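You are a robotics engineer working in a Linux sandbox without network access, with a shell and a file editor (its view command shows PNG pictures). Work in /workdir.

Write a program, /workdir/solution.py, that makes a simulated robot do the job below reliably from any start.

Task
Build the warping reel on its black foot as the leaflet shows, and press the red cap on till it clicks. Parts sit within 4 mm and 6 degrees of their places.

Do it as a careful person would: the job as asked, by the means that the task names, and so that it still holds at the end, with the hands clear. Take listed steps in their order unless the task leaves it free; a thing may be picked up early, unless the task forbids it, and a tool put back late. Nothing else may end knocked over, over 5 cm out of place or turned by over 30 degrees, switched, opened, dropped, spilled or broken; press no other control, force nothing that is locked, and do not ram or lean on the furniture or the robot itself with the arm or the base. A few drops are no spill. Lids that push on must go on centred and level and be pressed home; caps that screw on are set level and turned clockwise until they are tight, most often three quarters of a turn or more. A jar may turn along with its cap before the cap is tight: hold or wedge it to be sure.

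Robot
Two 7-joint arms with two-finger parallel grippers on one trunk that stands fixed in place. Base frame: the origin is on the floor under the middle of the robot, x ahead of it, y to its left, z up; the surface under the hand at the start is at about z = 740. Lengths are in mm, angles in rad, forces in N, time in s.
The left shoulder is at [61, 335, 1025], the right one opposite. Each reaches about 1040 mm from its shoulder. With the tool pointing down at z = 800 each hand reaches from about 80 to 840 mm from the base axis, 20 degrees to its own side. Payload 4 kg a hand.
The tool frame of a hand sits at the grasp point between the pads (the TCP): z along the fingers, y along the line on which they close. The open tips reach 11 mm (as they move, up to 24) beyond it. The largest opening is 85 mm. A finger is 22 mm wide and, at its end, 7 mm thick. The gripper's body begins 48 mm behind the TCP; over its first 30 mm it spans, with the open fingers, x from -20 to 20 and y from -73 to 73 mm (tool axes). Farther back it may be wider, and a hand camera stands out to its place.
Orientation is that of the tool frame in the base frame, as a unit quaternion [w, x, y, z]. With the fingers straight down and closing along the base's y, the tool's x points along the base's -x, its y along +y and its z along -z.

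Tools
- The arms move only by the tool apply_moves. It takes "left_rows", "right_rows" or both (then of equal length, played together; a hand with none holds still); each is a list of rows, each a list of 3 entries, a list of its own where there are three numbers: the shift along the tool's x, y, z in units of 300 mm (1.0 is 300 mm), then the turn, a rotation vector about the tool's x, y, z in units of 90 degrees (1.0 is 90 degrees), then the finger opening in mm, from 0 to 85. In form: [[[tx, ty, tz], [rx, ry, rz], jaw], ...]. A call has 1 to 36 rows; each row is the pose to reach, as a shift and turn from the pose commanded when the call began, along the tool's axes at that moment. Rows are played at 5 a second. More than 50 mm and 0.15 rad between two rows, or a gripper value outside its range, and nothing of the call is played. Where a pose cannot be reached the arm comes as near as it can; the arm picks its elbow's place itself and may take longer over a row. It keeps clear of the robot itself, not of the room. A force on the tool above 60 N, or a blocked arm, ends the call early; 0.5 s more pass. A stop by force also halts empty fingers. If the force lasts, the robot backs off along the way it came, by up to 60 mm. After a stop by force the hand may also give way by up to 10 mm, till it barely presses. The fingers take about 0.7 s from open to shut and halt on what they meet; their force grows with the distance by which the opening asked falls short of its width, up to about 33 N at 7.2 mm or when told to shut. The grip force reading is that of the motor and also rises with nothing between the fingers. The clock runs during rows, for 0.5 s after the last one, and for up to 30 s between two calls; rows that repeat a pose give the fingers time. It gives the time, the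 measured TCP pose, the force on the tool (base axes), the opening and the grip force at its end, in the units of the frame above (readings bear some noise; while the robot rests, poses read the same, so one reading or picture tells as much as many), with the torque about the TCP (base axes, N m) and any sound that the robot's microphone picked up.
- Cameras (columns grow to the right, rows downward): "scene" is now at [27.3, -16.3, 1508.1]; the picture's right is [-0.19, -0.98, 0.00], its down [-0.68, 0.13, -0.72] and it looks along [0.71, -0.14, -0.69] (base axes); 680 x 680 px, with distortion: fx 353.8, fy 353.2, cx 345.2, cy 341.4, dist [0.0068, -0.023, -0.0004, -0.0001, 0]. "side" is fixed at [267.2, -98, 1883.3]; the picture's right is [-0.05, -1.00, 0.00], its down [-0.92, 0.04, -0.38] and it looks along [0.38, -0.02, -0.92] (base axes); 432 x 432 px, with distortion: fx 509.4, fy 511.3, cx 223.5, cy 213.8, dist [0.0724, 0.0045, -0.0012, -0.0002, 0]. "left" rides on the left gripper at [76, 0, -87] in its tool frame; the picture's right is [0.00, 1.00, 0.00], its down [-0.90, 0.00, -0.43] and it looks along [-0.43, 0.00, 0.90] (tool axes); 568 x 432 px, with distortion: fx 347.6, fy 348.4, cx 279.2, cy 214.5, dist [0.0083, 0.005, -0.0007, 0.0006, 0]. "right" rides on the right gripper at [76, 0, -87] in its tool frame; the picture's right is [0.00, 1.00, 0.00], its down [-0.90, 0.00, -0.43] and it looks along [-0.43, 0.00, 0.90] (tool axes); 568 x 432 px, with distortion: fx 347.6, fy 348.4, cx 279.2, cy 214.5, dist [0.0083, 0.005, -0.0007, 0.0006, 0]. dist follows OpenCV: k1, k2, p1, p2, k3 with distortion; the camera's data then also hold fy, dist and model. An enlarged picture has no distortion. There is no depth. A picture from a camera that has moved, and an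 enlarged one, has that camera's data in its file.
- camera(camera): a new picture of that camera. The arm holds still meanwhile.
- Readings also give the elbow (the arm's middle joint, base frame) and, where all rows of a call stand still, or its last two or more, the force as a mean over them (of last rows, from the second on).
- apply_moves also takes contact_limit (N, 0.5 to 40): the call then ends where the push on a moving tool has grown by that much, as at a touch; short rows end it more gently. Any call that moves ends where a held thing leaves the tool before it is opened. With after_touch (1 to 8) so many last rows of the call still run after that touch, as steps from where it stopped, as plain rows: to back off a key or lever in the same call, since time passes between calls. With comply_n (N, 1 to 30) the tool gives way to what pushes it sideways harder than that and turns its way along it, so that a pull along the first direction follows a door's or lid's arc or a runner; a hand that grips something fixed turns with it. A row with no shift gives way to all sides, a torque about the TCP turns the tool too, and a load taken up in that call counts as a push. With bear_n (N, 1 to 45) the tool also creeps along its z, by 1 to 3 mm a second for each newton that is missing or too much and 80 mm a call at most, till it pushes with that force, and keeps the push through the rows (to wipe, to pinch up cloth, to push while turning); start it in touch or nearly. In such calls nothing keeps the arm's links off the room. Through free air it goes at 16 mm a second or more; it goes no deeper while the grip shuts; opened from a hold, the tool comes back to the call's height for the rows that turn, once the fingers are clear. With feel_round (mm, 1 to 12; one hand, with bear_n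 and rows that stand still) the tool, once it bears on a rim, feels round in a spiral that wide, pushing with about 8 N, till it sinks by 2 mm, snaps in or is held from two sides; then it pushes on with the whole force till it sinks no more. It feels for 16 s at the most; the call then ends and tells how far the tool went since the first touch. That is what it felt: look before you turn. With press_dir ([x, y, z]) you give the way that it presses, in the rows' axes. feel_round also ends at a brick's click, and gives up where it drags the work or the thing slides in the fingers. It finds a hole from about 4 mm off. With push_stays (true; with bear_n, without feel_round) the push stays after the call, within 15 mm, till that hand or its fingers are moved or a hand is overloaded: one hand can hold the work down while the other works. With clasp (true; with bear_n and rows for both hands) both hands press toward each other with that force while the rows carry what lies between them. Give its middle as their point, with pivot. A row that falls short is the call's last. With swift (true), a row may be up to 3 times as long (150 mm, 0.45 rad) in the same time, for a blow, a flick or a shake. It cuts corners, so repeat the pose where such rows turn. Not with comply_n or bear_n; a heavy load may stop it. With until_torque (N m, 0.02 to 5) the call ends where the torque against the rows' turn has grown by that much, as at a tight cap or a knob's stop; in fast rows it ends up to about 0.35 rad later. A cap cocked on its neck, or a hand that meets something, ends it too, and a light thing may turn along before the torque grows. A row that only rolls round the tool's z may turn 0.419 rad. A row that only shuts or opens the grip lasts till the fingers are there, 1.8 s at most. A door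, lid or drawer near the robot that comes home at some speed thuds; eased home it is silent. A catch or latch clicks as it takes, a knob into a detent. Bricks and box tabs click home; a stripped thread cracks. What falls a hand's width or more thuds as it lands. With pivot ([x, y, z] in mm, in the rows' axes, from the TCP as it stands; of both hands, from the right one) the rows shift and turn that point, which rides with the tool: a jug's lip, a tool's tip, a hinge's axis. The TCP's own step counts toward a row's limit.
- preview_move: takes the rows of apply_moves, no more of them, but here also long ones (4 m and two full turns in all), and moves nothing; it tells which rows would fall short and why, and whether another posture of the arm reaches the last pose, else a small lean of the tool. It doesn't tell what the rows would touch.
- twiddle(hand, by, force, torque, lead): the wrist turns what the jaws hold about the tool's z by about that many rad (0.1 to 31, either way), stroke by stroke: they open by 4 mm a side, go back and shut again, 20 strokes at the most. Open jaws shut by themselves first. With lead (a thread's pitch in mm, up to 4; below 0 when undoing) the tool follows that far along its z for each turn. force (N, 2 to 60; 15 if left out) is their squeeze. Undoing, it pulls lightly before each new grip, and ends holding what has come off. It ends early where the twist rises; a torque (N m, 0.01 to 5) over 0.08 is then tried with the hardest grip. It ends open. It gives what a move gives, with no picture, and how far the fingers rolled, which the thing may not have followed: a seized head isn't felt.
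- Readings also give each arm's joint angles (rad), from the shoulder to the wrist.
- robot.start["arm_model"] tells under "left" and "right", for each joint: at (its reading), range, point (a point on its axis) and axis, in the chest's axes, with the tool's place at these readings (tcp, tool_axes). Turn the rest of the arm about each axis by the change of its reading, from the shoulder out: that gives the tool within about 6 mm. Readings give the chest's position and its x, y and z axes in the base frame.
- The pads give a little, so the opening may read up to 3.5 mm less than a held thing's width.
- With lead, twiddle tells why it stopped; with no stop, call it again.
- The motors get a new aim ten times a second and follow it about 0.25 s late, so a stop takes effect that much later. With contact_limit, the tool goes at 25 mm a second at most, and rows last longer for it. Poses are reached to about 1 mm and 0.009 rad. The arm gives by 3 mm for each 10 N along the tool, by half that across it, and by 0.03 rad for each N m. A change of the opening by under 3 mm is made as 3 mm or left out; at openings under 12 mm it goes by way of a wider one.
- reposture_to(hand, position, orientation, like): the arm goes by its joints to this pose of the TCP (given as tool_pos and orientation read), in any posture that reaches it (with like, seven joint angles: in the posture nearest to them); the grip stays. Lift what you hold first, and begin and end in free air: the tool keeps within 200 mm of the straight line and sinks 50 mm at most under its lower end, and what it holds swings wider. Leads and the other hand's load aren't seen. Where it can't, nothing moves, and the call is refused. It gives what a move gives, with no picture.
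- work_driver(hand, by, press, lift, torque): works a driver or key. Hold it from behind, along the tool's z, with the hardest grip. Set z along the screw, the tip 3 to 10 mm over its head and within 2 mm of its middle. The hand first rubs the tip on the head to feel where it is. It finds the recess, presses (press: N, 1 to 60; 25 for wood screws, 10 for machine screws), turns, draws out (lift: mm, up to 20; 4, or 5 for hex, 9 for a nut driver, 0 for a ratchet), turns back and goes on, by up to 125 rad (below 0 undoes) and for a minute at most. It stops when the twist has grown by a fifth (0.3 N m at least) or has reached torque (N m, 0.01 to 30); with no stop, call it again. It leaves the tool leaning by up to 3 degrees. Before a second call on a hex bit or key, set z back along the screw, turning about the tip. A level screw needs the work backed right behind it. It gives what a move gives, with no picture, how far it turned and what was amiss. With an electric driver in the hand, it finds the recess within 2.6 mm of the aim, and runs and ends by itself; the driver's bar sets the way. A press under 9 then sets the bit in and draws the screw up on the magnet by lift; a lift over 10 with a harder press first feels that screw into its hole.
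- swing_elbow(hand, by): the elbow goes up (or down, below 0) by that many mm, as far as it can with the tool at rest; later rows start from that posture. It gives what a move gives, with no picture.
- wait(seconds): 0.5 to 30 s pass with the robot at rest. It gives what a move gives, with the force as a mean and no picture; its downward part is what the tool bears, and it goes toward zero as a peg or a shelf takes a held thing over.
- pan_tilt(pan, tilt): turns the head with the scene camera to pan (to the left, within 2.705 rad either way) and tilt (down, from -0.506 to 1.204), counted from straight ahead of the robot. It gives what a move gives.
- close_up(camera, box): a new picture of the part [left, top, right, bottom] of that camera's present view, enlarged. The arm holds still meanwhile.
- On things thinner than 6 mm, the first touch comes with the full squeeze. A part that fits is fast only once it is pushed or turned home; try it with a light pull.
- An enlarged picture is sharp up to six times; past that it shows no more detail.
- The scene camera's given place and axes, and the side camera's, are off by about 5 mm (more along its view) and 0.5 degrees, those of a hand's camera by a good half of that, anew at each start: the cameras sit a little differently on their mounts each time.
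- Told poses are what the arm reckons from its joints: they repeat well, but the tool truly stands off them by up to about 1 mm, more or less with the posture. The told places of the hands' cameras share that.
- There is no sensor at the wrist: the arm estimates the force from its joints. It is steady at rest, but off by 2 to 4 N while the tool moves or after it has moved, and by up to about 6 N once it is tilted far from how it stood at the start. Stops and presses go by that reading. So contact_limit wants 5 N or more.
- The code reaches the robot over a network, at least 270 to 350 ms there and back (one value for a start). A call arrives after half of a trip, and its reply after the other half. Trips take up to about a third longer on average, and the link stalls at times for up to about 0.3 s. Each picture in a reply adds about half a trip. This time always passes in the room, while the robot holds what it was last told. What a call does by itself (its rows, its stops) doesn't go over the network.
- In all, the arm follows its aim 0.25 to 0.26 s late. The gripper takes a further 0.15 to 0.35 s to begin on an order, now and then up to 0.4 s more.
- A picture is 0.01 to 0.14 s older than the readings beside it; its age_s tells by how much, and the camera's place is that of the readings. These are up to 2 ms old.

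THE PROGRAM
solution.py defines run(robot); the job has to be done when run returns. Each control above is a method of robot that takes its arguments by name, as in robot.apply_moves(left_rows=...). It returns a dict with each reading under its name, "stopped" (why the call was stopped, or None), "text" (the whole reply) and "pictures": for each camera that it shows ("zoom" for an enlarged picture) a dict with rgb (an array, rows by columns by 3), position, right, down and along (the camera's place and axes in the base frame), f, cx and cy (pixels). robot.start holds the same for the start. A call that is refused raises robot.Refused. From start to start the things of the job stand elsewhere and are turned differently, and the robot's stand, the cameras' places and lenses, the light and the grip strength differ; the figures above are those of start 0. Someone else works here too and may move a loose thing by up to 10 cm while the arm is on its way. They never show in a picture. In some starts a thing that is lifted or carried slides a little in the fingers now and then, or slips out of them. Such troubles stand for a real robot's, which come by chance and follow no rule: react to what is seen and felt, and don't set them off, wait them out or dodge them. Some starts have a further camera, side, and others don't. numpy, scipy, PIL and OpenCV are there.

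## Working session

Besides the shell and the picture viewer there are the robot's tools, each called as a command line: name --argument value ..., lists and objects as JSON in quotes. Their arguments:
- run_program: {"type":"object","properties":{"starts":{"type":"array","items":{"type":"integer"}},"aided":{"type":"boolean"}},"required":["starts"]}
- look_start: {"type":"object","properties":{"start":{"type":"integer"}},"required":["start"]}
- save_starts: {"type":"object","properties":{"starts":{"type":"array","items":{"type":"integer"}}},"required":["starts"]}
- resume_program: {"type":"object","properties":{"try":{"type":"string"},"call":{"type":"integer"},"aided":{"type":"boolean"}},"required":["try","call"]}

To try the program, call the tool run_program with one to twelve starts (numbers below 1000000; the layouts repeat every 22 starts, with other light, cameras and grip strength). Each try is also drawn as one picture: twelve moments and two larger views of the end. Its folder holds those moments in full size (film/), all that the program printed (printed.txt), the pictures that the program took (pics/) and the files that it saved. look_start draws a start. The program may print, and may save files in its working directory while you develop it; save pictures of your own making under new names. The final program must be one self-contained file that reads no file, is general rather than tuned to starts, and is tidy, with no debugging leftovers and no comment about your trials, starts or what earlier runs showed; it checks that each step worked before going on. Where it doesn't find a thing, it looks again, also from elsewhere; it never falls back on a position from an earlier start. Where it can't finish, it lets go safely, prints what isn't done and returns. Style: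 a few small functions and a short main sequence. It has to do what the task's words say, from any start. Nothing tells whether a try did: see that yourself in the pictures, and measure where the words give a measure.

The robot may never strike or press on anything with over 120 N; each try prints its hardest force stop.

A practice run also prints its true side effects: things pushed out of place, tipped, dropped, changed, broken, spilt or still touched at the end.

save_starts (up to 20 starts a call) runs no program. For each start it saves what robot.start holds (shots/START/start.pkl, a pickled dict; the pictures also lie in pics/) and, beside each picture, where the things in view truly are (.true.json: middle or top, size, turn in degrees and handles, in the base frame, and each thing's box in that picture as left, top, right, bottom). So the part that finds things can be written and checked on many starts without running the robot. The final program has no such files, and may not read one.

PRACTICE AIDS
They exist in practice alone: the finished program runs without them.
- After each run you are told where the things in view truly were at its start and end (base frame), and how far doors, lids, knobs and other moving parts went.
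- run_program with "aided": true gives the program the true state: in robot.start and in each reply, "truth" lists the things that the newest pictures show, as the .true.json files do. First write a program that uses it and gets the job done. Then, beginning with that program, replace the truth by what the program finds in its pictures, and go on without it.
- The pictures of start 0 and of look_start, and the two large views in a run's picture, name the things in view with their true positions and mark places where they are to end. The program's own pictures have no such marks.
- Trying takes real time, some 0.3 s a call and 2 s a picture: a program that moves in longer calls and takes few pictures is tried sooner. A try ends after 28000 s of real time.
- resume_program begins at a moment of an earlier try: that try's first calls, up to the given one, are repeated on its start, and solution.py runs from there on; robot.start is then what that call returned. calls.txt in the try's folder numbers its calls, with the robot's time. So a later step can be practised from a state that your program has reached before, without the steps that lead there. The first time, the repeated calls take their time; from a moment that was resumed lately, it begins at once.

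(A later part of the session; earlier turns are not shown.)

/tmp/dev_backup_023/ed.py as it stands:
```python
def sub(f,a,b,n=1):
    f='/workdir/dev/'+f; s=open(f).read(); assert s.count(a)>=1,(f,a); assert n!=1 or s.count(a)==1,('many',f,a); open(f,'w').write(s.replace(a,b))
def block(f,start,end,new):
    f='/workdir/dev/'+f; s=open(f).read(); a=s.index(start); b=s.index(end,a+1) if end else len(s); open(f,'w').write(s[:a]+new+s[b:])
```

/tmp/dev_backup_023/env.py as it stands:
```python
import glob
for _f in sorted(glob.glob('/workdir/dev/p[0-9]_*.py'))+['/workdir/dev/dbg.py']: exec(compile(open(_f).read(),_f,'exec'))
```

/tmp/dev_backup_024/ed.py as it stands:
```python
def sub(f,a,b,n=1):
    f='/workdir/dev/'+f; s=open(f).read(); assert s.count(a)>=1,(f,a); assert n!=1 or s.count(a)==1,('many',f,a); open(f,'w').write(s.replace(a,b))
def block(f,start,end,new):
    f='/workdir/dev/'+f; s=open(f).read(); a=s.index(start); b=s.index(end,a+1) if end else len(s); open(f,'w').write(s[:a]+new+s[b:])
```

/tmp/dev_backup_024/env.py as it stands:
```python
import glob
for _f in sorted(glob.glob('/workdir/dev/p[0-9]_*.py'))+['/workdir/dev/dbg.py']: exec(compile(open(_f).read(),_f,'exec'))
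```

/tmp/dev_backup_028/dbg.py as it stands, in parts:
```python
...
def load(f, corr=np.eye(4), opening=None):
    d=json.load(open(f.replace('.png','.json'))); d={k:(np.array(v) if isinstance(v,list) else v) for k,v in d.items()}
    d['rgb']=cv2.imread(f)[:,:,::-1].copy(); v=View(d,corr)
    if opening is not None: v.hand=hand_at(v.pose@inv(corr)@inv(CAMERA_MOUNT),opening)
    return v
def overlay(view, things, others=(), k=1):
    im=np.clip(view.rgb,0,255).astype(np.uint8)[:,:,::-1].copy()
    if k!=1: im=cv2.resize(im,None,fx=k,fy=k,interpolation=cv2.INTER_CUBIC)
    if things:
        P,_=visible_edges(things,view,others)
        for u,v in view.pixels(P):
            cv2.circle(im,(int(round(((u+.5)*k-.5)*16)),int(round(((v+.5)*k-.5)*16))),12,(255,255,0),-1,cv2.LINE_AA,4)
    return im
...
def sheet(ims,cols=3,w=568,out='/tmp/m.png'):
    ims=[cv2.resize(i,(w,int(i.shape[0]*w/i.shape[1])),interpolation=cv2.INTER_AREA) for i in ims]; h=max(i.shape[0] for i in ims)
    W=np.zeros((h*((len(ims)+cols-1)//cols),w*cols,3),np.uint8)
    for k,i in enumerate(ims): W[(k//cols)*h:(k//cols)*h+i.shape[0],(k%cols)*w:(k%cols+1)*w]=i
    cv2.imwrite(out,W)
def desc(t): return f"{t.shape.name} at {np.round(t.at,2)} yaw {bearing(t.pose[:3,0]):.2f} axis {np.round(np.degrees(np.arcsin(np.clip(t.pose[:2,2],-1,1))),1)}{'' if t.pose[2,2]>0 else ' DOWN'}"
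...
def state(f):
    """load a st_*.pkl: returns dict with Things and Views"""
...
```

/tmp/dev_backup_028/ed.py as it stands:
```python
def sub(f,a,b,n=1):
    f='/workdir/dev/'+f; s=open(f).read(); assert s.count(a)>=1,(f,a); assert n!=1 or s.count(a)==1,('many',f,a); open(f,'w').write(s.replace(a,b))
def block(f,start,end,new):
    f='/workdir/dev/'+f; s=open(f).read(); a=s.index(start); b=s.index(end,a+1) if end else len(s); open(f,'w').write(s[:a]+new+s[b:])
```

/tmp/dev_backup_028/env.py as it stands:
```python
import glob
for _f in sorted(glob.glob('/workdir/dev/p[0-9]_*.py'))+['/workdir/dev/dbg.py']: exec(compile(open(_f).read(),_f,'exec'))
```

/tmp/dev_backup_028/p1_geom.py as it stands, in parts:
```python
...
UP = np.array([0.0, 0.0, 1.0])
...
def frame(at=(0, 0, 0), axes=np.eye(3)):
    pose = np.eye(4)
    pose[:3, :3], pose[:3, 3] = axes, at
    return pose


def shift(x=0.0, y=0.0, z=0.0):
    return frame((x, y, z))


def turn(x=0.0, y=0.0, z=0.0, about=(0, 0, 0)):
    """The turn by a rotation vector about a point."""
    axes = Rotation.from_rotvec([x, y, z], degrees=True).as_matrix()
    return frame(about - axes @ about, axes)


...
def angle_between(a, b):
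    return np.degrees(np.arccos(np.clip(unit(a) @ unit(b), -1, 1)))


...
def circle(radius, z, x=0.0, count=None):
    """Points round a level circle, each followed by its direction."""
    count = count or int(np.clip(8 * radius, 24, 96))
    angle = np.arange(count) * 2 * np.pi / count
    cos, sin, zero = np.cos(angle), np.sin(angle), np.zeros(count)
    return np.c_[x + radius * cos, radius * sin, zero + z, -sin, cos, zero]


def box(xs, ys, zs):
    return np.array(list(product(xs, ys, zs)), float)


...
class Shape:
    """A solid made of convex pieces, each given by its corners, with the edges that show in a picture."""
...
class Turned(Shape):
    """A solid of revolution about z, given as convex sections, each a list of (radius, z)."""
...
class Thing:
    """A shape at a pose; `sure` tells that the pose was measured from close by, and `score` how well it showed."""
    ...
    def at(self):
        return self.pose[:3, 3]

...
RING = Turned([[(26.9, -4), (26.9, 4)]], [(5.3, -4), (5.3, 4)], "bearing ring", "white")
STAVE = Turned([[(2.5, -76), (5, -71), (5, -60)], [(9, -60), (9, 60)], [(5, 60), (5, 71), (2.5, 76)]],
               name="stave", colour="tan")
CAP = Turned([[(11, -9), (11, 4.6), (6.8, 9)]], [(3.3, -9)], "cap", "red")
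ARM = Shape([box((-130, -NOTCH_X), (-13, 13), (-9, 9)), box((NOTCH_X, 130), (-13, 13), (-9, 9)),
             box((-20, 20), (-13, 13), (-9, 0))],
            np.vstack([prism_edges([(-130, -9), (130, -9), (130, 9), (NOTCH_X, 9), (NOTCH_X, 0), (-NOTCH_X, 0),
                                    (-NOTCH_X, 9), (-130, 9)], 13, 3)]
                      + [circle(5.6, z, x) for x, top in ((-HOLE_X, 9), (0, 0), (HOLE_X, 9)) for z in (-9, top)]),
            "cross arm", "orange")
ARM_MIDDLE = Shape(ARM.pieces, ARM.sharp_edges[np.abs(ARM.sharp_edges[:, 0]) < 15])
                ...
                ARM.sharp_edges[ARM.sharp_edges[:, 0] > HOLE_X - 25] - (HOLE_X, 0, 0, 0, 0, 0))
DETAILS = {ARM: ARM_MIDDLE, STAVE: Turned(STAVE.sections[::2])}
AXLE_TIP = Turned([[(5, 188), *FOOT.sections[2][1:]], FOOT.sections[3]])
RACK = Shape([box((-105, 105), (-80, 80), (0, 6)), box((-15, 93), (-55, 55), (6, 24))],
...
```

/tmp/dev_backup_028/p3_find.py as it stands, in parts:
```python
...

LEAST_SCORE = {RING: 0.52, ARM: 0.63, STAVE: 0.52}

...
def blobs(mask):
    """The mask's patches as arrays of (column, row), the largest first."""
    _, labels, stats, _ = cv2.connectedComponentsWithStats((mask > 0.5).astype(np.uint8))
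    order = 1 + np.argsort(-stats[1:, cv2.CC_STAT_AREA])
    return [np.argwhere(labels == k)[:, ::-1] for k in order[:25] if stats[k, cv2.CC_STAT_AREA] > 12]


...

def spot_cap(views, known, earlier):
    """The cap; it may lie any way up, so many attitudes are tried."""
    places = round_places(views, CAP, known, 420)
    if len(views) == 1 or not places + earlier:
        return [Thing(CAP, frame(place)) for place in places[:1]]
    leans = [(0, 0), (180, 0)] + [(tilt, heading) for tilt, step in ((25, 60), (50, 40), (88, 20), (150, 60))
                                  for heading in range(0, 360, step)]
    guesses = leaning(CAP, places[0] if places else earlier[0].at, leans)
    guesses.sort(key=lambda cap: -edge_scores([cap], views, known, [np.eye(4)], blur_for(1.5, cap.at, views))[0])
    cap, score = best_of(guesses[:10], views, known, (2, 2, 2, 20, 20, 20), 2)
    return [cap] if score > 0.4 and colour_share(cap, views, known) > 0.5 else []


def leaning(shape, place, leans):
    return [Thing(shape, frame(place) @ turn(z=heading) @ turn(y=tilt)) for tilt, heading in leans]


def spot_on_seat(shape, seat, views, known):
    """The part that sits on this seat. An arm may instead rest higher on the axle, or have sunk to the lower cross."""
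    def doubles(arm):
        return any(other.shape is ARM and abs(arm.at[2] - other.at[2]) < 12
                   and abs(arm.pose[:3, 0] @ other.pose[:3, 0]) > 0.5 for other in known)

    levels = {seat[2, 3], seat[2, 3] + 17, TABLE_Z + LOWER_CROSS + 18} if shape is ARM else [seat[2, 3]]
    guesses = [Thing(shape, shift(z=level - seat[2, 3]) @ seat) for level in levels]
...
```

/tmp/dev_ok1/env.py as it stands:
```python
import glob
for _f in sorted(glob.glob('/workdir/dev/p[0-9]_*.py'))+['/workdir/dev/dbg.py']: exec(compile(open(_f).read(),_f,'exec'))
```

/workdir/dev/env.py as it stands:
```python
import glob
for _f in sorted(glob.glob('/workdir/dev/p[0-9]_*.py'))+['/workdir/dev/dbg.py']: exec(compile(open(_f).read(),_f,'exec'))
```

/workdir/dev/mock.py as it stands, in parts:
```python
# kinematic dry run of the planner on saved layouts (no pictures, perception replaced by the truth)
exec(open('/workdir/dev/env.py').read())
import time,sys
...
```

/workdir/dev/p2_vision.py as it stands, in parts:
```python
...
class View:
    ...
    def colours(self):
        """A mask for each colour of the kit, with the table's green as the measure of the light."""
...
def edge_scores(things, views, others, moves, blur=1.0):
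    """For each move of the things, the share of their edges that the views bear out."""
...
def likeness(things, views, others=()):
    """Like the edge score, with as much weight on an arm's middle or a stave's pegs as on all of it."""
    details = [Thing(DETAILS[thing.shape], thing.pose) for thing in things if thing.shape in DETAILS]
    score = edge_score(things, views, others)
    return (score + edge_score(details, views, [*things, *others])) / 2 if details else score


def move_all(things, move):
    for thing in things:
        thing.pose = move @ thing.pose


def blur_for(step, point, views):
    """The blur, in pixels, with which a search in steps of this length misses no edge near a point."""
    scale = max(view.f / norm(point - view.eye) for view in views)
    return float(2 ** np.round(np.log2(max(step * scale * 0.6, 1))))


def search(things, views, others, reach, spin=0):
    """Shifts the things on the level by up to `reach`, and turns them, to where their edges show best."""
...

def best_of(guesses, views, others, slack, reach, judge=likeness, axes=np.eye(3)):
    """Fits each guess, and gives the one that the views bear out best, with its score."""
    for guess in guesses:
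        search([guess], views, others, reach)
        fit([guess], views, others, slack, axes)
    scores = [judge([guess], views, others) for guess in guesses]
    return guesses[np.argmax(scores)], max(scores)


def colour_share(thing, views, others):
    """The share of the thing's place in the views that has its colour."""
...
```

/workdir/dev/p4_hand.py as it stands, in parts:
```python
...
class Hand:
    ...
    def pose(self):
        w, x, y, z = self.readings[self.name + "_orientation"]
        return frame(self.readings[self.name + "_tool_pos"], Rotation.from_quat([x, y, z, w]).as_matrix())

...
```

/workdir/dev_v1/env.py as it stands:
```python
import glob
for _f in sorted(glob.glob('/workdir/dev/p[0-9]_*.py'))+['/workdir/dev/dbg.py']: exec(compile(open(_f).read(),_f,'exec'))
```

View /tmp/m.png

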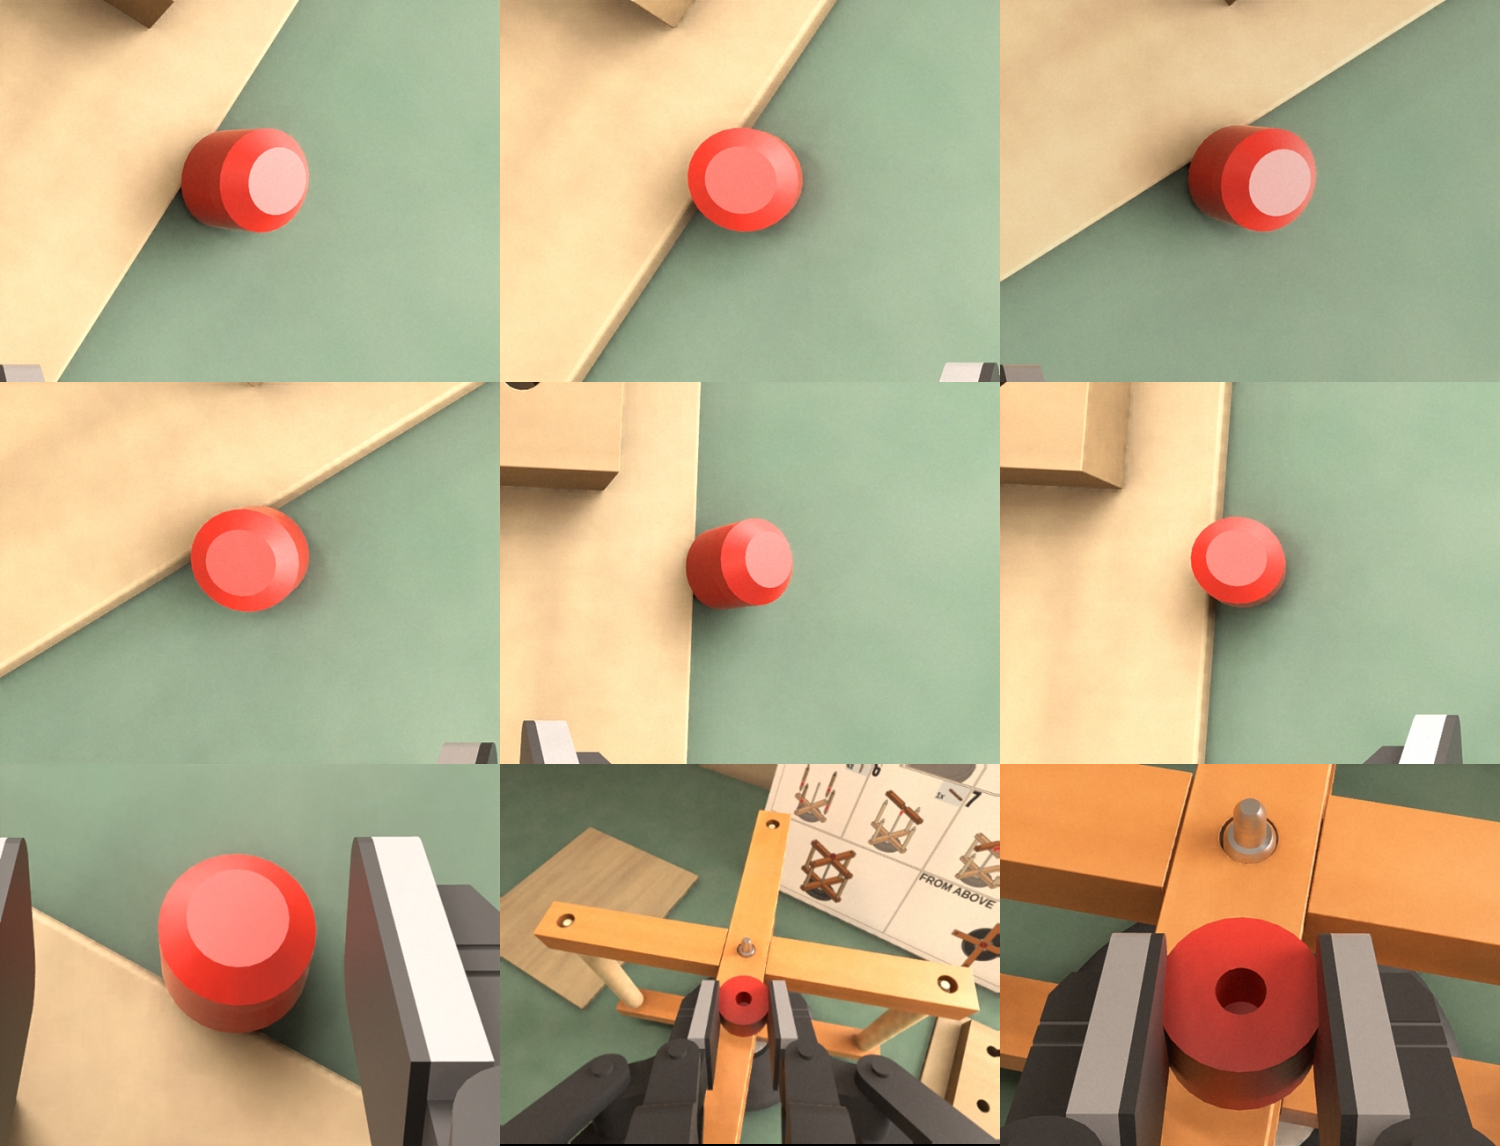

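```bash
cd /workdir; cat > /tmp/capset.py <<'E'
exec(open('/workdir/dev/env.py').read())
S=dict(scan=[],take=[],held=[])
for f in sorted(glob.glob('runs/0[1-3]*/st_*.pkl')):
    if int(f[5:8])<15: continue
    if not any(k in f for k in ('scan_CAP','_take','_held')): continue
    try: d=pickle.load(open(f,'rb'))
    except Exception as e: continue
    if 'scan_CAP' in f and len(d['views'])==2: S['scan'].append(f)
    if '_take' in f and d.get('thing') and d['thing'][0]=='CAP': S['take'].append(f)
    if '_held' in f and any(h[1] and h[1][0]=='CAP' for h in d['hands'].values()): S['held'].append(f)
pickle.dump(S,open('/tmp/capset.pkl','wb')); print({k:len(v) for k,v in S.items()})
E
python3 /tmp/capset.py; nproc
cat > /tmp/t13.py <<'E'
exec(open('/workdir/dev/env.py').read())
S=pickle.load(open('/tmp/capset.pkl','rb'))
ims=[]
for k,f in enumerate(S['scan']):
    s=state(f); vs=s['views']; row=[]
    for v in vs:
        h,w=v.rgb.shape[:2]; b=blobs(v.colours['red']); c=b[0].mean(0).astype(int) if b else np.array([w//2,h//2])
        im=cv2.copyMakeBorder(overlay(v,[]),100,100,100,100,0)[c[1]:c[1]+200,c[0]:c[0]+200]; row.append(im)
    im=np.hstack(row).copy(); cv2.putText(im,str(k),(4,24),0,0.9,(255,255,255),2); ims.append(im)
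sheet(ims,7,240)
E
python3 /tmp/t13.py
```

```text
{'scan': 45, 'take': 41, 'held': 40}
2
```

View /tmp/m.png

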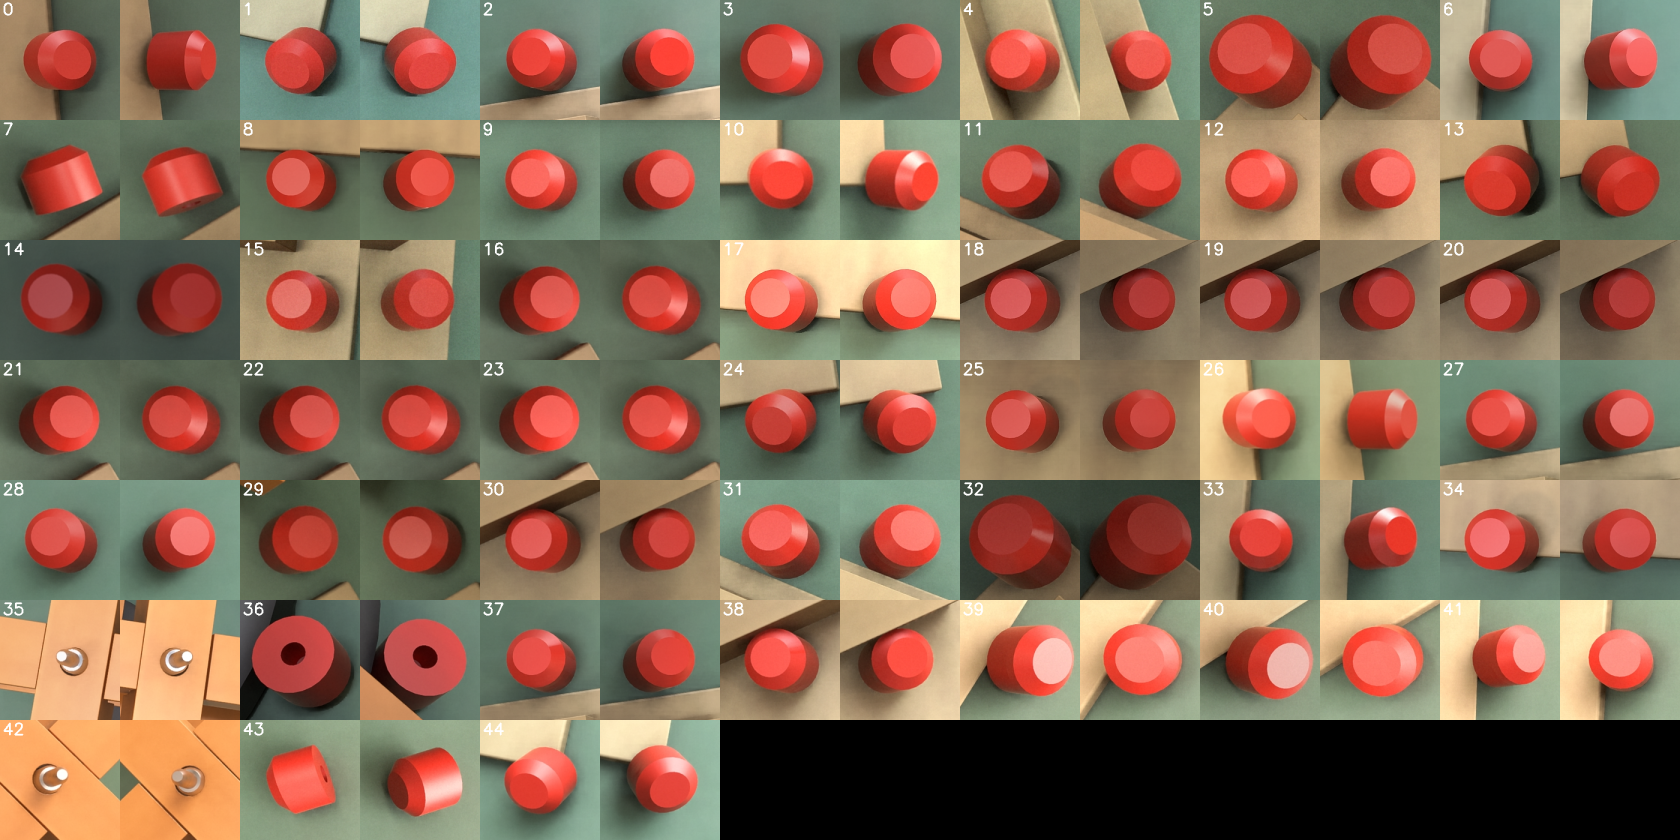

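```bash
cd /workdir; PYTHONPATH=/workdir/dev python3 - <<'E'
from ed import *
sub('p1_geom.py','''DETAILS = {ARM: ARM_MIDDLE, STAVE: Turned(STAVE.sections[::2])}
''','''CAP_ENDS = Shape(CAP.pieces, np.vstack([circle(6.8, 9), circle(3.3, -9, count=54)]))
DETAILS = {ARM: ARM_MIDDLE, STAVE: Turned(STAVE.sections[::2]), CAP: CAP_ENDS}
''')
sub('p2_vision.py','''"""Like the edge score, with as much weight on an arm's middle or a stave's pegs as on all of it."""''','''"""Like the edge score, with as much weight on the details that tell how a part lies as on all of it."""''')
block('p3_find.py','def spot_cap(','def leaning(','''def spot_cap(views, known, earlier):
    """The cap; it may lie any way up, so many attitudes are tried."""
    places = round_places(views, CAP, known, 420)
    if len(views) == 1 or not places + earlier:
        return [Thing(CAP, frame(place)) for place in places[:1]]
    leans = [(0, 0), (180, 0)] + [(tilt, heading) for tilt, step in ((22, 45), (50, 40), (88, 20), (155, 45))
                                  for heading in range(0, 360, step)]
    guesses, steps = leaning(CAP, places[0] if places else earlier[0].at, leans), (-4, -2, 0, 2, 4)
    moves, rough = [frame(step) for step in box(steps, steps, steps)], {}
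    for guess in guesses:
        scores = edge_scores([guess], views, known, moves, blur_for(1.2, guess.at, views))
        guess.pose, rough[guess] = moves[np.argmax(scores)] @ guess.pose, scores.max()
    slack = (2, 2, 2, 20, 20, 20)
    cap = best_of(sorted(guesses, key=rough.get)[-8:], views, known, slack, 1)[0]
    cap, score = best_of(either_way_up(cap.pose), views, known, slack, 1)
    return [cap] if score > LEAST_SCORE[CAP] and colour_share(cap, views, known) > 0.4 else []


def either_way_up(pose):
    """The cap at a pose, and turned over with its straight wall in the same place, which looks much the same."""
    return [Thing(CAP, pose), Thing(CAP, pose @ shift(z=-4.4) @ turn(x=180))]


''')
sub('p3_find.py','LEAST_SCORE = {RING: 0.52, ARM: 0.63, STAVE: 0.52}','LEAST_SCORE = {RING: 0.52, ARM: 0.63, STAVE: 0.52, CAP: 0.45}')
E
cat > /tmp/t14.py <<'E'
exec(open('/workdir/dev/env.py').read())
import sys,time
S=pickle.load(open('/tmp/capset.pkl','rb')); part=int(sys.argv[1])
rp=round_places; rng=np.random.default_rng(part)
for k,f in list(enumerate(S['scan']))[part::2]:
    s=state(f); vs=s['views']; known=s['fixed']+[t for t in s['loose'] if t.shape is not CAP]; out=[]
    t0=time.time(); ref=None
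    for trial in range(3):
        d=rng.normal(size=3)*2.0*(trial>0)
        round_places=lambda *a:[p+d for p in rp(*a)]
        r=spot_cap(vs,known,[t for t in s['loose'] if t.shape is CAP])
        if not r: out.append('none'); continue
        c=r[0]
        if ref is None:
            ref=c; fl=either_way_up(c.pose)[1]; sc=best_of([fl],vs,known,(2,2,2,20,20,20),1)[1]
            out.append(f"z {c.at[2]:.1f} tilt {angle_between(c.pose[:3,2],UP):.0f} sc {likeness([c],vs,known):.2f} flip {sc:.2f} col {colour_share(c,vs,known):.2f}")
        else: out.append(f"({norm(c.at-ref.at):.1f},{angle_between(c.pose[:3,2],ref.pose[:3,2]):.0f},{likeness([c],vs,known):.2f})")
    print(k,*out,f"{(time.time()-t0)/3:.1f}s",flush=True)
E
export OMP_NUM_THREADS=1 OPENBLAS_NUM_THREADS=1; (python3 /tmp/t14.py 0 > /tmp/o0 & python3 /tmp/t14.py 1 > /tmp/o1; wait); sort -n /tmp/o0 /tmp/o1
```

```text
0 z 751.7 tilt 25 sc 0.49 flip 0.34 col 1.00 (3.0,20,0.76) (2.2,17,0.49) 2.0s
1 z 753.5 tilt 29 sc 0.73 flip 0.42 col 1.00 (0.0,0,0.73) (0.0,0,0.73) 1.9s
2 z 749.7 tilt 0 sc 0.79 flip 0.39 col 0.99 (0.0,0,0.79) (0.0,0,0.79) 2.0s
3 z 749.9 tilt 1 sc 0.75 flip 0.38 col 0.99 (0.0,0,0.74) (0.0,0,0.74) 1.9s
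4 z 755.6 tilt 2 sc 0.64 flip 0.34 col 0.99 (0.0,0,0.64) (0.0,0,0.64) 1.9s
5 z 756.1 tilt 1 sc 0.53 flip 0.31 col 1.00 (0.0,0,0.53) (0.1,0,0.53) 2.0s
6 z 751.6 tilt 18 sc 0.79 flip 0.45 col 1.00 (0.0,0,0.79) (0.0,0,0.79) 1.9s
7 z 751.5 tilt 87 sc 0.70 flip 0.47 col 1.00 (0.0,0,0.70) (0.0,0,0.70) 2.0s
8 z 749.5 tilt 0 sc 0.84 flip 0.40 col 1.00 (0.0,0,0.84) (0.0,0,0.84) 1.9s
9 z 749.7 tilt 1 sc 0.79 flip 0.39 col 1.00 (0.0,0,0.79) (0.0,0,0.79) 1.9s
10 z 754.5 tilt 31 sc 0.80 flip 0.44 col 0.98 (0.0,0,0.80) (0.0,0,0.80) 1.6s
11 z 750.5 tilt 0 sc 0.66 flip 0.36 col 1.00 (0.1,0,0.66) (0.1,0,0.66) 1.6s
12 z 756.7 tilt 0 sc 0.61 flip 0.32 col 1.00 (0.0,0,0.61) (0.0,0,0.61) 1.6s
13 z 754.2 tilt 27 sc 0.73 flip 0.40 col 1.00 (0.0,0,0.73) (0.0,0,0.73) 1.6s
14 z 749.4 tilt 1 sc 0.78 flip 0.38 col 1.00 (0.0,0,0.78) (0.0,0,0.78) 1.6s
15 z 756.4 tilt 0 sc 0.82 flip 0.39 col 1.00 (0.0,0,0.82) (0.0,0,0.82) 1.7s
16 z 750.1 tilt 0 sc 0.81 flip 0.40 col 1.00 (0.0,0,0.81) (0.0,0,0.81) 1.7s
17 z 755.9 tilt 0 sc 0.79 flip 0.39 col 1.00 (0.0,0,0.79) (0.0,0,0.79) 1.7s
18 z 756.3 tilt 1 sc 0.61 flip 0.31 col 1.00 (0.0,0,0.61) (0.0,0,0.61) 1.6s
19 z 756.5 tilt 1 sc 0.63 flip 0.32 col 1.00 (0.1,0,0.63) (0.1,0,0.63) 1.6s
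20 z 756.5 tilt 0 sc 0.57 flip 0.29 col 1.00 (1.4,1,0.59) (1.4,1,0.59) 1.5s
21 z 749.3 tilt 1 sc 0.79 flip 0.41 col 1.00 (0.0,0,0.79) (0.0,0,0.79) 1.6s
22 z 750.2 tilt 0 sc 0.79 flip 0.39 col 1.00 (0.0,0,0.79) (0.0,0,0.79) 1.6s
23 z 750.3 tilt 0 sc 0.81 flip 0.40 col 1.00 (0.0,0,0.81) (0.0,0,0.81) 1.5s
24 z 752.4 tilt 19 sc 0.80 flip 0.39 col 1.00 (0.0,0,0.80) (0.0,0,0.80) 1.5s
25 z 757.0 tilt 0 sc 0.80 flip 0.38 col 1.00 (0.0,0,0.80) (0.0,0,0.80) 1.5s
26 none z 751.8 tilt 25 sc 0.49 flip 0.34 col 0.99 (0.1,1,0.50) 1.5s
27 z 750.6 tilt 0 sc 0.83 flip 0.40 col 1.00 (0.0,0,0.83) (0.0,0,0.83) 1.4s
28 z 750.1 tilt 0 sc 0.81 flip 0.39 col 1.00 (0.0,0,0.81) (0.0,0,0.81) 1.7s
29 z 749.3 tilt 1 sc 0.74 flip 0.36 col 1.00 (0.0,0,0.74) (0.4,1,0.74) 1.6s
30 z 755.9 tilt 1 sc 0.79 flip 0.38 col 1.00 (0.0,0,0.79) (0.0,0,0.79) 1.5s
31 z 750.0 tilt 0 sc 0.78 flip 0.40 col 1.00 (0.0,0,0.78) (0.0,0,0.78) 1.6s
32 z 756.1 tilt 0 sc 0.68 flip 0.40 col 1.00 (0.0,0,0.68) (0.0,0,0.68) 1.7s
33 z 752.6 tilt 19 sc 0.83 flip 0.46 col 0.99 (0.0,0,0.83) (0.0,0,0.83) 1.7s
34 z 756.5 tilt 0 sc 0.83 flip 0.38 col 1.00 (0.0,0,0.83) (0.0,0,0.83) 1.9s
35 none none none 0.3s
36 z 749.9 tilt 179 sc 0.88 flip 0.33 col 1.00 (0.0,0,0.88) (0.0,0,0.88) 1.8s
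37 z 749.3 tilt 0 sc 0.75 flip 0.39 col 1.00 (0.0,0,0.75) (0.0,0,0.75) 1.9s
38 z 755.3 tilt 1 sc 0.77 flip 0.39 col 0.99 (0.0,0,0.77) (0.0,0,0.77) 1.8s
39 z 753.1 tilt 19 sc 0.77 flip 0.40 col 0.68 (0.0,0,0.77) (0.0,0,0.77) 1.8s
40 z 753.2 tilt 19 sc 0.77 flip 0.37 col 0.63 (0.0,0,0.77) (0.0,0,0.77) 1.8s
41 z 752.9 tilt 18 sc 0.74 flip 0.44 col 0.74 (0.0,0,0.74) (0.0,0,0.74) 1.8s
42 none none none 0.3s
43 z 751.2 tilt 87 sc 0.73 flip 0.37 col 0.93 (0.0,0,0.73) (0.0,0,0.72) 1.8s
44 z 754.8 tilt 29 sc 0.64 flip 0.30 col 0.95 (0.1,0,0.64) (0.0,0,0.64) 1.8s
```

```bash
cd /workdir; cat > /tmp/t15.py <<'E'
exec(open('/workdir/dev/env.py').read())
import sys
S=pickle.load(open('/tmp/capset.pkl','rb')); ims=[]
for k in map(int,sys.argv[1:]):
    s=state(S['scan'][k]); vs=s['views']; known=s['fixed']+[t for t in s['loose'] if t.shape is not CAP]
    r=spot_cap(vs,known,[]); print(k,S['scan'][k],r and desc(r[0]))
    for v in vs:
        c=blobs(v.colours['red'])[0].mean(0).astype(int)*2
        ims.append(cv2.copyMakeBorder(overlay(v,r,known,2),200,200,200,200,0)[c[1]:c[1]+400,c[0]:c[0]+400])
sheet(ims,4,380)
E
python3 /tmp/t15.py 0 5 12 18 4 44
```

```text
0 runs/017_start3/st_267_scan_CAP.pkl cap at [ 631.36 -398.45  751.72] yaw -89.91 axis [ -9.6 -23.3]
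5 runs/022_start7/st_290_scan_CAP.pkl cap at [ 746.07 -130.03  756.14] yaw -0.02 axis [0.6 0.2]
12 runs/024_start15/st_273_scan_CAP.pkl cap at [ 619.25 -315.27  756.71] yaw -0.01 axis [-0.3 -0.3]
18 runs/024_start32/st_273_scan_CAP.pkl cap at [ 601.03 -466.11  756.28] yaw -0.00 axis [-0.6 -0.4]
4 runs/022_start6/st_271_scan_CAP.pkl cap at [ 695.75 -430.43  755.57] yaw 0.00 axis [2.  0.3]
44 runs/031_start26/st_272_scan_CAP.pkl cap at [ 592.53 -323.51  754.81] yaw 179.97 axis [-29.2   2.7]
```

View /tmp/m.png

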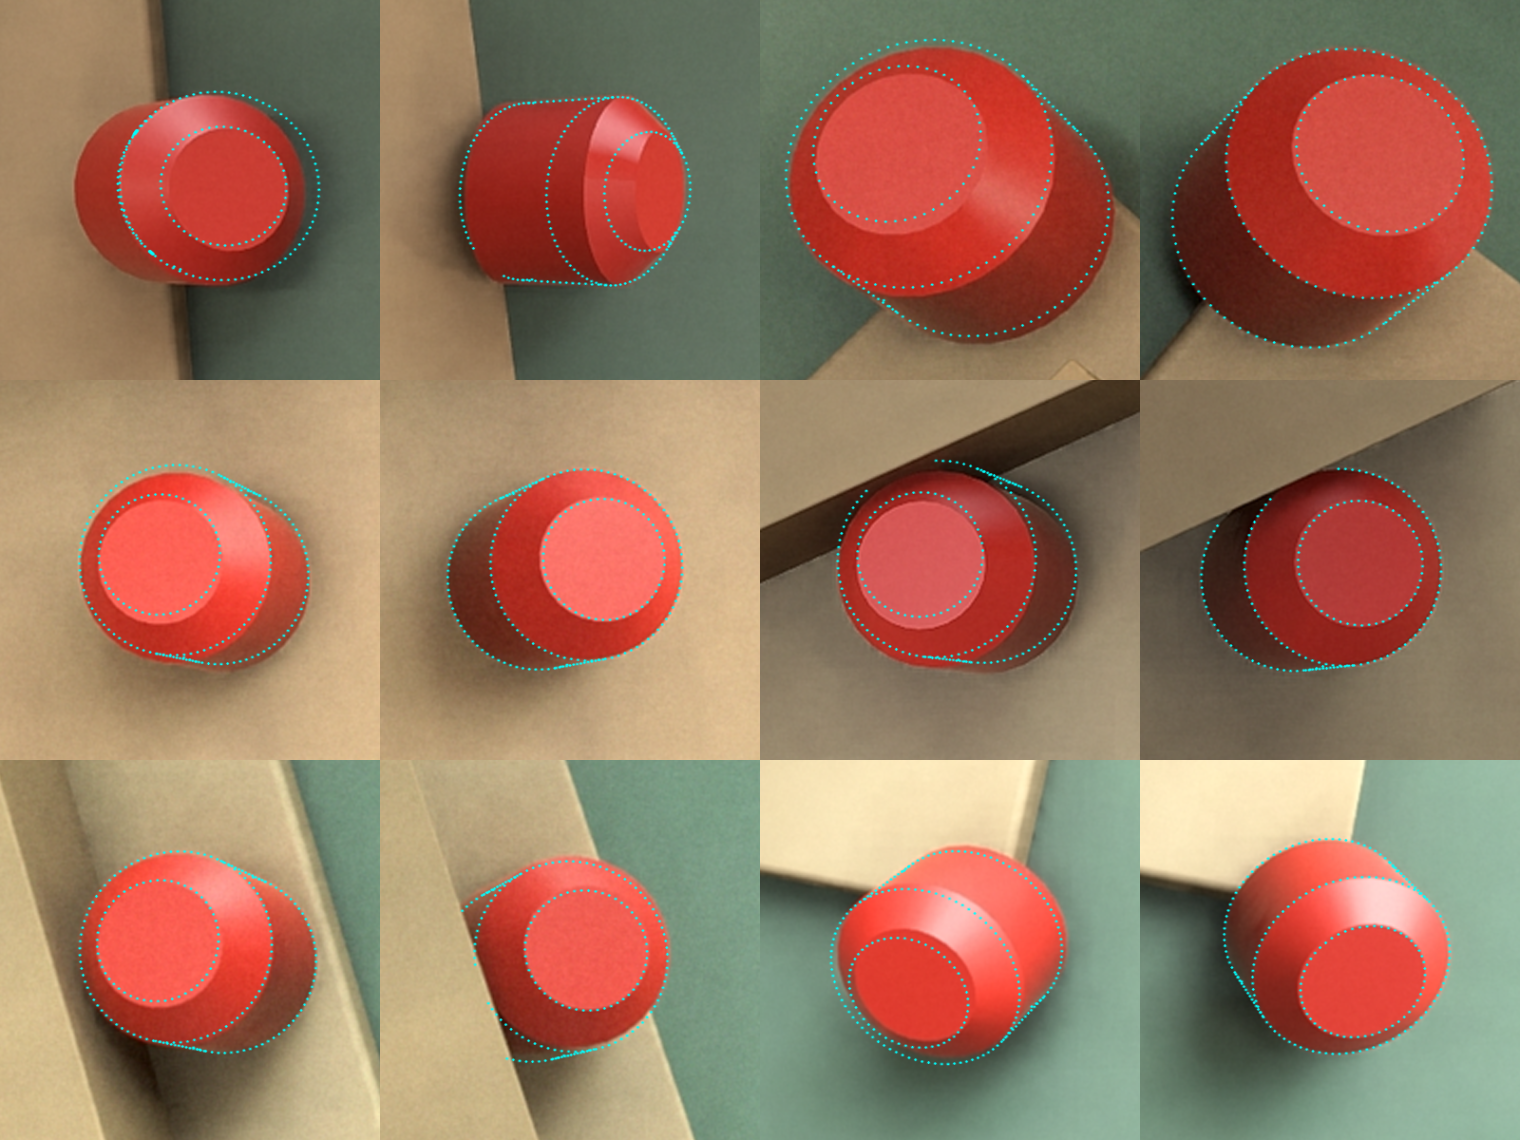

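```bash
cd /workdir; PYTHONPATH=/workdir/dev python3 - <<'E'
from ed import *
block('p3_find.py','def spot_cap(','def leaning(','''def spot_cap(views, known, earlier):
    """The cap; it may lie any way up, so many attitudes are tried."""
    places = round_places(views, CAP, known, 420)
    if len(views) == 1 or not places + earlier:
        return [Thing(CAP, frame(place)) for place in places[:1]]
    rings = (0, 360), (18, 45), (35, 30), (55, 30), (88, 15), (145, 30), (162, 45), (180, 360)
    leans = [(tilt, heading) for tilt, step in rings for heading in range(0, 360, step)]
    guesses, steps = leaning(CAP, places[0] if places else earlier[0].at, leans), (-4, -2, 0, 2, 4)
    moves, rough, slack = [frame(step) for step in box(steps, steps, steps)], {}, (2, 2, 2, 20, 20, 20)
    for guess in guesses:
        scores = edge_scores([guess], views, known, moves, blur_for(1.2, guess.at, views))
        guess.pose, rough[guess] = moves[np.argmax(scores)] @ guess.pose, scores.max()
    cap = best_of(sorted(guesses, key=rough.get)[-10:], views, known, slack, 1, lenient_likeness)[0]
    cap, score = best_of([cap, turned_over(cap)], views, known, slack, 1, lenient_likeness)
    return [cap] if score > LEAST_SCORE[CAP] and colour_share(cap, views, known) > 0.4 else []


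def turned_over(cap):
    """The cap the other way up, with its straight wall in the same place, so that it looks much the same."""
    return Thing(CAP, cap.pose @ shift(z=-4.4) @ turn(x=180))


''')
sub('p2_vision.py','''def best_of(''','''def lenient_likeness(things, views, others):
    """The likeness in greatly enlarged views, each of which may be off by a millimetre in its own way."""
    scores = []
    for view in views:
        copies = [Thing(thing.shape, thing.pose) for thing in things]
        search(copies, [view], others, 1)
        scores.append(likeness(copies, [view], others))
    return np.mean(scores)


def best_of(''')
sub('p3_find.py','CAP: 0.45}','CAP: 0.52}')
E
sed -i 's/either_way_up(c.pose)\[1\]; sc=best_of(\[fl\],vs,known,(2,2,2,20,20,20),1)/turned_over(c); sc=best_of([fl],vs,known,(2,2,2,20,20,20),1,lenient_likeness)/; s/{likeness(/{lenient_likeness(/g' /tmp/t14.py
export OMP_NUM_THREADS=1 OPENBLAS_NUM_THREADS=1; (python3 /tmp/t14.py 0 > /tmp/o0 & python3 /tmp/t14.py 1 > /tmp/o1; wait); sort -n /tmp/o0 /tmp/o1
```

```text
0 z 754.2 tilt 44 sc 0.79 flip 0.45 col 1.00 (0.0,0,0.79) (0.0,0,0.79) 2.9s
1 z 753.5 tilt 29 sc 0.73 flip 0.42 col 1.00 (0.0,0,0.73) (0.0,0,0.73) 3.0s
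2 z 749.7 tilt 0 sc 0.79 flip 0.39 col 0.99 (0.0,0,0.80) (0.0,0,0.79) 2.8s
3 z 749.9 tilt 0 sc 0.80 flip 0.39 col 0.99 (0.0,0,0.80) (0.0,0,0.80) 2.9s
4 z 755.6 tilt 2 sc 0.72 flip 0.37 col 0.99 (0.0,0,0.72) (0.0,0,0.72) 2.8s
5 z 756.1 tilt 1 sc 0.72 flip 0.39 col 1.00 (0.0,0,0.72) (0.1,0,0.74) 3.0s
6 z 751.6 tilt 18 sc 0.79 flip 0.45 col 1.00 (0.0,0,0.79) (0.0,0,0.79) 2.7s
7 none none z 751.5 tilt 87 sc 0.76 flip 0.40 col 1.00 2.7s
8 z 749.5 tilt 0 sc 0.84 flip 0.40 col 1.00 (0.0,0,0.84) (0.0,0,0.84) 2.7s
9 z 749.7 tilt 1 sc 0.81 flip 0.39 col 1.00 (0.0,0,0.81) (0.0,0,0.81) 2.6s
10 z 754.5 tilt 31 sc 0.80 flip 0.44 col 0.98 (0.0,0,0.80) (0.0,0,0.80) 2.4s
11 z 750.5 tilt 0 sc 0.79 flip 0.40 col 1.00 (0.1,0,0.79) (0.1,0,0.79) 2.4s
12 z 756.7 tilt 0 sc 0.79 flip 0.39 col 1.00 (0.0,0,0.80) (0.0,0,0.79) 2.4s
13 z 754.2 tilt 27 sc 0.75 flip 0.40 col 1.00 (0.0,0,0.75) (0.0,0,0.75) 2.3s
14 z 749.4 tilt 1 sc 0.78 flip 0.38 col 1.00 (0.0,0,0.78) (0.0,0,0.78) 2.4s
15 z 756.4 tilt 0 sc 0.82 flip 0.39 col 1.00 (0.0,0,0.82) (0.0,0,0.82) 2.4s
16 z 750.1 tilt 0 sc 0.81 flip 0.40 col 1.00 (0.0,0,0.81) (0.0,0,0.81) 2.3s
17 z 755.9 tilt 0 sc 0.79 flip 0.39 col 1.00 (0.0,0,0.79) (0.0,0,0.79) 2.3s
18 z 756.3 tilt 1 sc 0.82 flip 0.40 col 1.00 (0.0,0,0.82) (0.0,0,0.82) 2.3s
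19 z 756.5 tilt 1 sc 0.84 flip 0.39 col 1.00 (0.1,0,0.83) (0.1,0,0.83) 2.2s
20 z 756.5 tilt 0 sc 0.80 flip 0.39 col 1.00 (1.4,1,0.77) (1.4,1,0.77) 2.2s
21 z 749.3 tilt 1 sc 0.79 flip 0.41 col 1.00 (0.0,0,0.79) (0.0,0,0.79) 2.2s
22 z 750.2 tilt 0 sc 0.81 flip 0.40 col 1.00 (0.0,0,0.81) (0.0,0,0.81) 2.5s
23 z 750.3 tilt 0 sc 0.81 flip 0.39 col 1.00 (0.0,0,0.81) (0.0,0,0.81) 2.4s
24 z 752.4 tilt 18 sc 0.80 flip 0.39 col 1.00 (0.0,0,0.80) (0.0,0,0.80) 2.9s
25 z 757.0 tilt 0 sc 0.80 flip 0.38 col 1.00 (0.0,0,0.80) (0.0,0,0.80) 2.8s
26 z 754.5 tilt 44 sc 0.78 flip 0.42 col 0.97 (0.0,0,0.78) (0.0,0,0.78) 2.7s
27 z 750.6 tilt 0 sc 0.83 flip 0.39 col 1.00 (0.0,0,0.83) (0.0,0,0.83) 2.6s
28 z 750.1 tilt 0 sc 0.81 flip 0.39 col 1.00 (0.0,0,0.81) (0.0,0,0.81) 2.7s
29 z 749.3 tilt 1 sc 0.82 flip 0.39 col 1.00 (0.0,0,0.82) (0.4,1,0.82) 2.6s
30 z 755.9 tilt 1 sc 0.83 flip 0.40 col 1.00 (0.0,0,0.83) (0.0,0,0.83) 2.5s
31 z 750.0 tilt 0 sc 0.79 flip 0.40 col 1.00 (0.0,0,0.79) (0.0,0,0.79) 2.5s
32 z 756.0 tilt 0 sc 0.72 flip 0.40 col 1.00 (0.0,0,0.72) (0.0,0,0.72) 2.5s
33 z 752.6 tilt 19 sc 0.83 flip 0.46 col 1.00 (0.0,0,0.83) (0.0,0,0.83) 2.4s
34 z 756.5 tilt 0 sc 0.83 flip 0.38 col 1.00 (0.0,0,0.83) (0.0,0,0.83) 2.3s
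35 none none none 0.4s
36 z 749.9 tilt 179 sc 0.91 flip 0.33 col 1.00 (0.0,0,0.91) (0.0,0,0.91) 2.4s
37 z 749.3 tilt 0 sc 0.75 flip 0.39 col 1.00 (0.0,0,0.75) (0.0,0,0.75) 2.3s
38 z 755.3 tilt 1 sc 0.77 flip 0.39 col 0.99 (0.0,0,0.77) (0.0,0,0.77) 2.5s
39 z 753.1 tilt 19 sc 0.79 flip 0.42 col 0.68 (0.0,0,0.79) (0.0,0,0.79) 2.4s
40 z 753.2 tilt 19 sc 0.80 flip 0.39 col 0.63 (0.0,0,0.80) (0.0,0,0.80) 2.9s
41 z 752.9 tilt 18 sc 0.75 flip 0.44 col 0.74 (0.0,0,0.75) (0.0,0,0.75) 2.5s
42 none none none 0.5s
43 z 751.2 tilt 87 sc 0.79 flip 0.37 col 0.93 (0.0,0,0.79) (0.0,0,0.78) 2.9s
44 z 754.8 tilt 29 sc 0.80 flip 0.39 col 0.95 (0.0,0,0.80) (0.1,0,0.80) 2.9s
```

```bash
cd /workdir; cat > /tmp/t16.py <<'E'
exec(open('/workdir/dev/env.py').read())
S=pickle.load(open('/tmp/capset.pkl','rb'))
s=state(S['scan'][7]); vs=s['views']; known=s['fixed']+[t for t in s['loose'] if t.shape is not CAP]
bo=best_of
def best_of(g,*a,**k):
    p=[desc(t) for t in g]; r=bo(g,*a,**k)
    for q,t in zip(p,g): print(q,'->',desc(t),round(lenient_likeness([t],vs,known),2))
    print(); return r
print(round_places(vs,CAP,known,420)); spot_cap(vs,known,[])
E
python3 /tmp/t16.py
```

```text
[array([ 634.61, -215.26,  752.53])]
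cap at [ 632.61 -215.26  748.53] yaw -0.00 axis [-18.   0.] DOWN -> cap at [ 633.6  -216.37  749.1 ] yaw 0.13 axis [-20.2   4.4] DOWN 0.29
cap at [ 636.61 -215.26  748.53] yaw 180.00 axis [18.  0.] DOWN -> cap at [ 635.51 -215.44  747.3 ] yaw 179.97 axis [17.7 -3.6] DOWN 0.3
cap at [ 634.61 -215.26  752.53] yaw -90.00 axis [ -0. -18.] -> cap at [ 634.85 -215.52  752.48] yaw -89.93 axis [  3.8 -17. ] 0.39
cap at [ 634.61 -215.26  752.53] yaw 0.00 axis [18.  0.] -> cap at [ 634.74 -216.48  752.22] yaw 0.11 axis [20.1 -3.9] 0.39
cap at [ 634.61 -215.26  748.53] yaw 180.00 axis [0. 0.] DOWN -> cap at [ 636.59 -216.74  748.84] yaw 179.95 axis [7.3 0.1] DOWN 0.29
cap at [ 634.61 -215.26  750.53] yaw 0.00 axis [0. 0.] -> cap at [ 634.9  -216.04  750.65] yaw -0.01 axis [-4.6 -0.1] 0.36
cap at [ 634.61 -215.26  752.53] yaw 180.00 axis [-18.   0.] -> cap at [ 633.65 -216.11  752.14] yaw -179.98 axis [-16.5  -1.8] 0.38
cap at [ 634.61 -215.26  752.53] yaw -135.00 axis [-12.6 -12.6] -> cap at [ 635.58 -215.62  752.6 ] yaw -134.99 axis [-13.7 -11.9] 0.37
cap at [ 634.61 -215.26  752.53] yaw -30.00 axis [ 29.8 -16.7] -> cap at [ 634.34 -215.27  752.22] yaw -30.04 axis [ 32.5 -16.8] 0.44
cap at [ 634.61 -215.26  752.53] yaw -45.00 axis [ 12.6 -12.6] -> cap at [ 634.75 -215.74  751.93] yaw -44.99 axis [ 13.7 -12.1] 0.41

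cap at [ 634.34 -215.27  752.22] yaw -30.04 axis [ 32.5 -16.8] -> cap at [ 634.44 -215.26  751.85] yaw -30.21 axis [ 35.9 -17.3] 0.41
cap at [ 631.98 -214.    748.73] yaw -30.04 axis [-32.5  16.8] DOWN -> cap at [ 633.17 -214.23  748.95] yaw -30.10 axis [-29.4  20.1] DOWN 0.35
```

```bash
cd /workdir; PYTHONPATH=/workdir/dev python3 - <<'E'
from ed import *
block('p3_find.py','def spot_cap(','def turned_over(','''def spot_cap(views, known, earlier):
    """The cap; it may lie any way up, so the likeliest headings are tried for each of many tilts."""
    def nudge(cap):
        scores = edge_scores([cap], views, known, moves, blur_for(1.2, cap.at, views))
        move_all([cap], moves[np.argmax(scores)])
        return scores.max()

    places = round_places(views, CAP, known, 420)
    if len(views) == 1 or not places + earlier:
        return [Thing(CAP, frame(place)) for place in places[:1]]
    place, slack, guesses = places[0] if places else earlier[0].at, (2, 2, 2, 20, 20, 20), []
    moves = [frame(step) for step in product(range(-4, 5, 2), repeat=3)]
    for tilt, step in ((0, 360), (18, 45), (35, 30), (55, 30), (88, 10), (145, 30), (162, 45), (180, 360)):
        leans = product([tilt], range(0, 360, step))
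        guesses += sorted(leaning(CAP, place, leans), key=nudge)[-1 - 60 // step:]
    cap = best_of(guesses, views, known, slack, 1, lenient_likeness)[0]
    cap, score = best_of([cap, turned_over(cap)], views, known, slack, 1, lenient_likeness)
    return [cap] if score > LEAST_SCORE[CAP] and colour_share(cap, views, known) > 0.4 else []


''')
E
export OMP_NUM_THREADS=1 OPENBLAS_NUM_THREADS=1; sed -i 's/range(3):/range(4):/; s#t0)/3#t0)/4#' /tmp/t14.py; (python3 /tmp/t14.py 0 > /tmp/o0 & python3 /tmp/t14.py 1 > /tmp/o1; wait); sort -n /tmp/o0 /tmp/o1 | awk '{print}' | cut -c1-110 | grep -v "(0.[0-4],[01],0.[78].) (0.[0-4],[01],0.[78].) (0.[0-4],[01],0.[78].)"; sort -n /tmp/o0 /tmp/o1 | sed -n '1p;8p;44p'
```

```text
20 z 756.5 tilt 0 sc 0.80 flip 0.39 col 1.00 (1.4,1,0.77) (0.1,0,0.80) (1.4,1,0.77) 4.3s
29 z 749.3 tilt 1 sc 0.82 flip 0.39 col 1.00 (0.3,1,0.82) (0.5,1,0.81) (0.3,1,0.82) 3.1s
35 none none none none 0.6s
36 z 749.9 tilt 179 sc 0.91 flip 0.33 col 1.00 (0.0,0,0.90) (0.0,0,0.91) (0.0,0,0.91) 4.3s
39 z 753.1 tilt 19 sc 0.79 flip 0.42 col 0.68 none (0.0,0,0.79) (0.0,0,0.79) 4.2s
42 none none none none 0.6s
0 z 754.2 tilt 44 sc 0.79 flip 0.45 col 1.00 (0.0,0,0.79) (0.0,0,0.79) (0.0,0,0.79) 4.6s
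7 z 751.5 tilt 87 sc 0.76 flip 0.40 col 1.00 (0.0,0,0.76) (0.0,0,0.76) (0.0,0,0.76) 4.7s
43 z 751.2 tilt 86 sc 0.80 flip 0.37 col 0.93 (0.0,0,0.79) (0.0,0,0.79) (0.0,0,0.79) 4.3s
```

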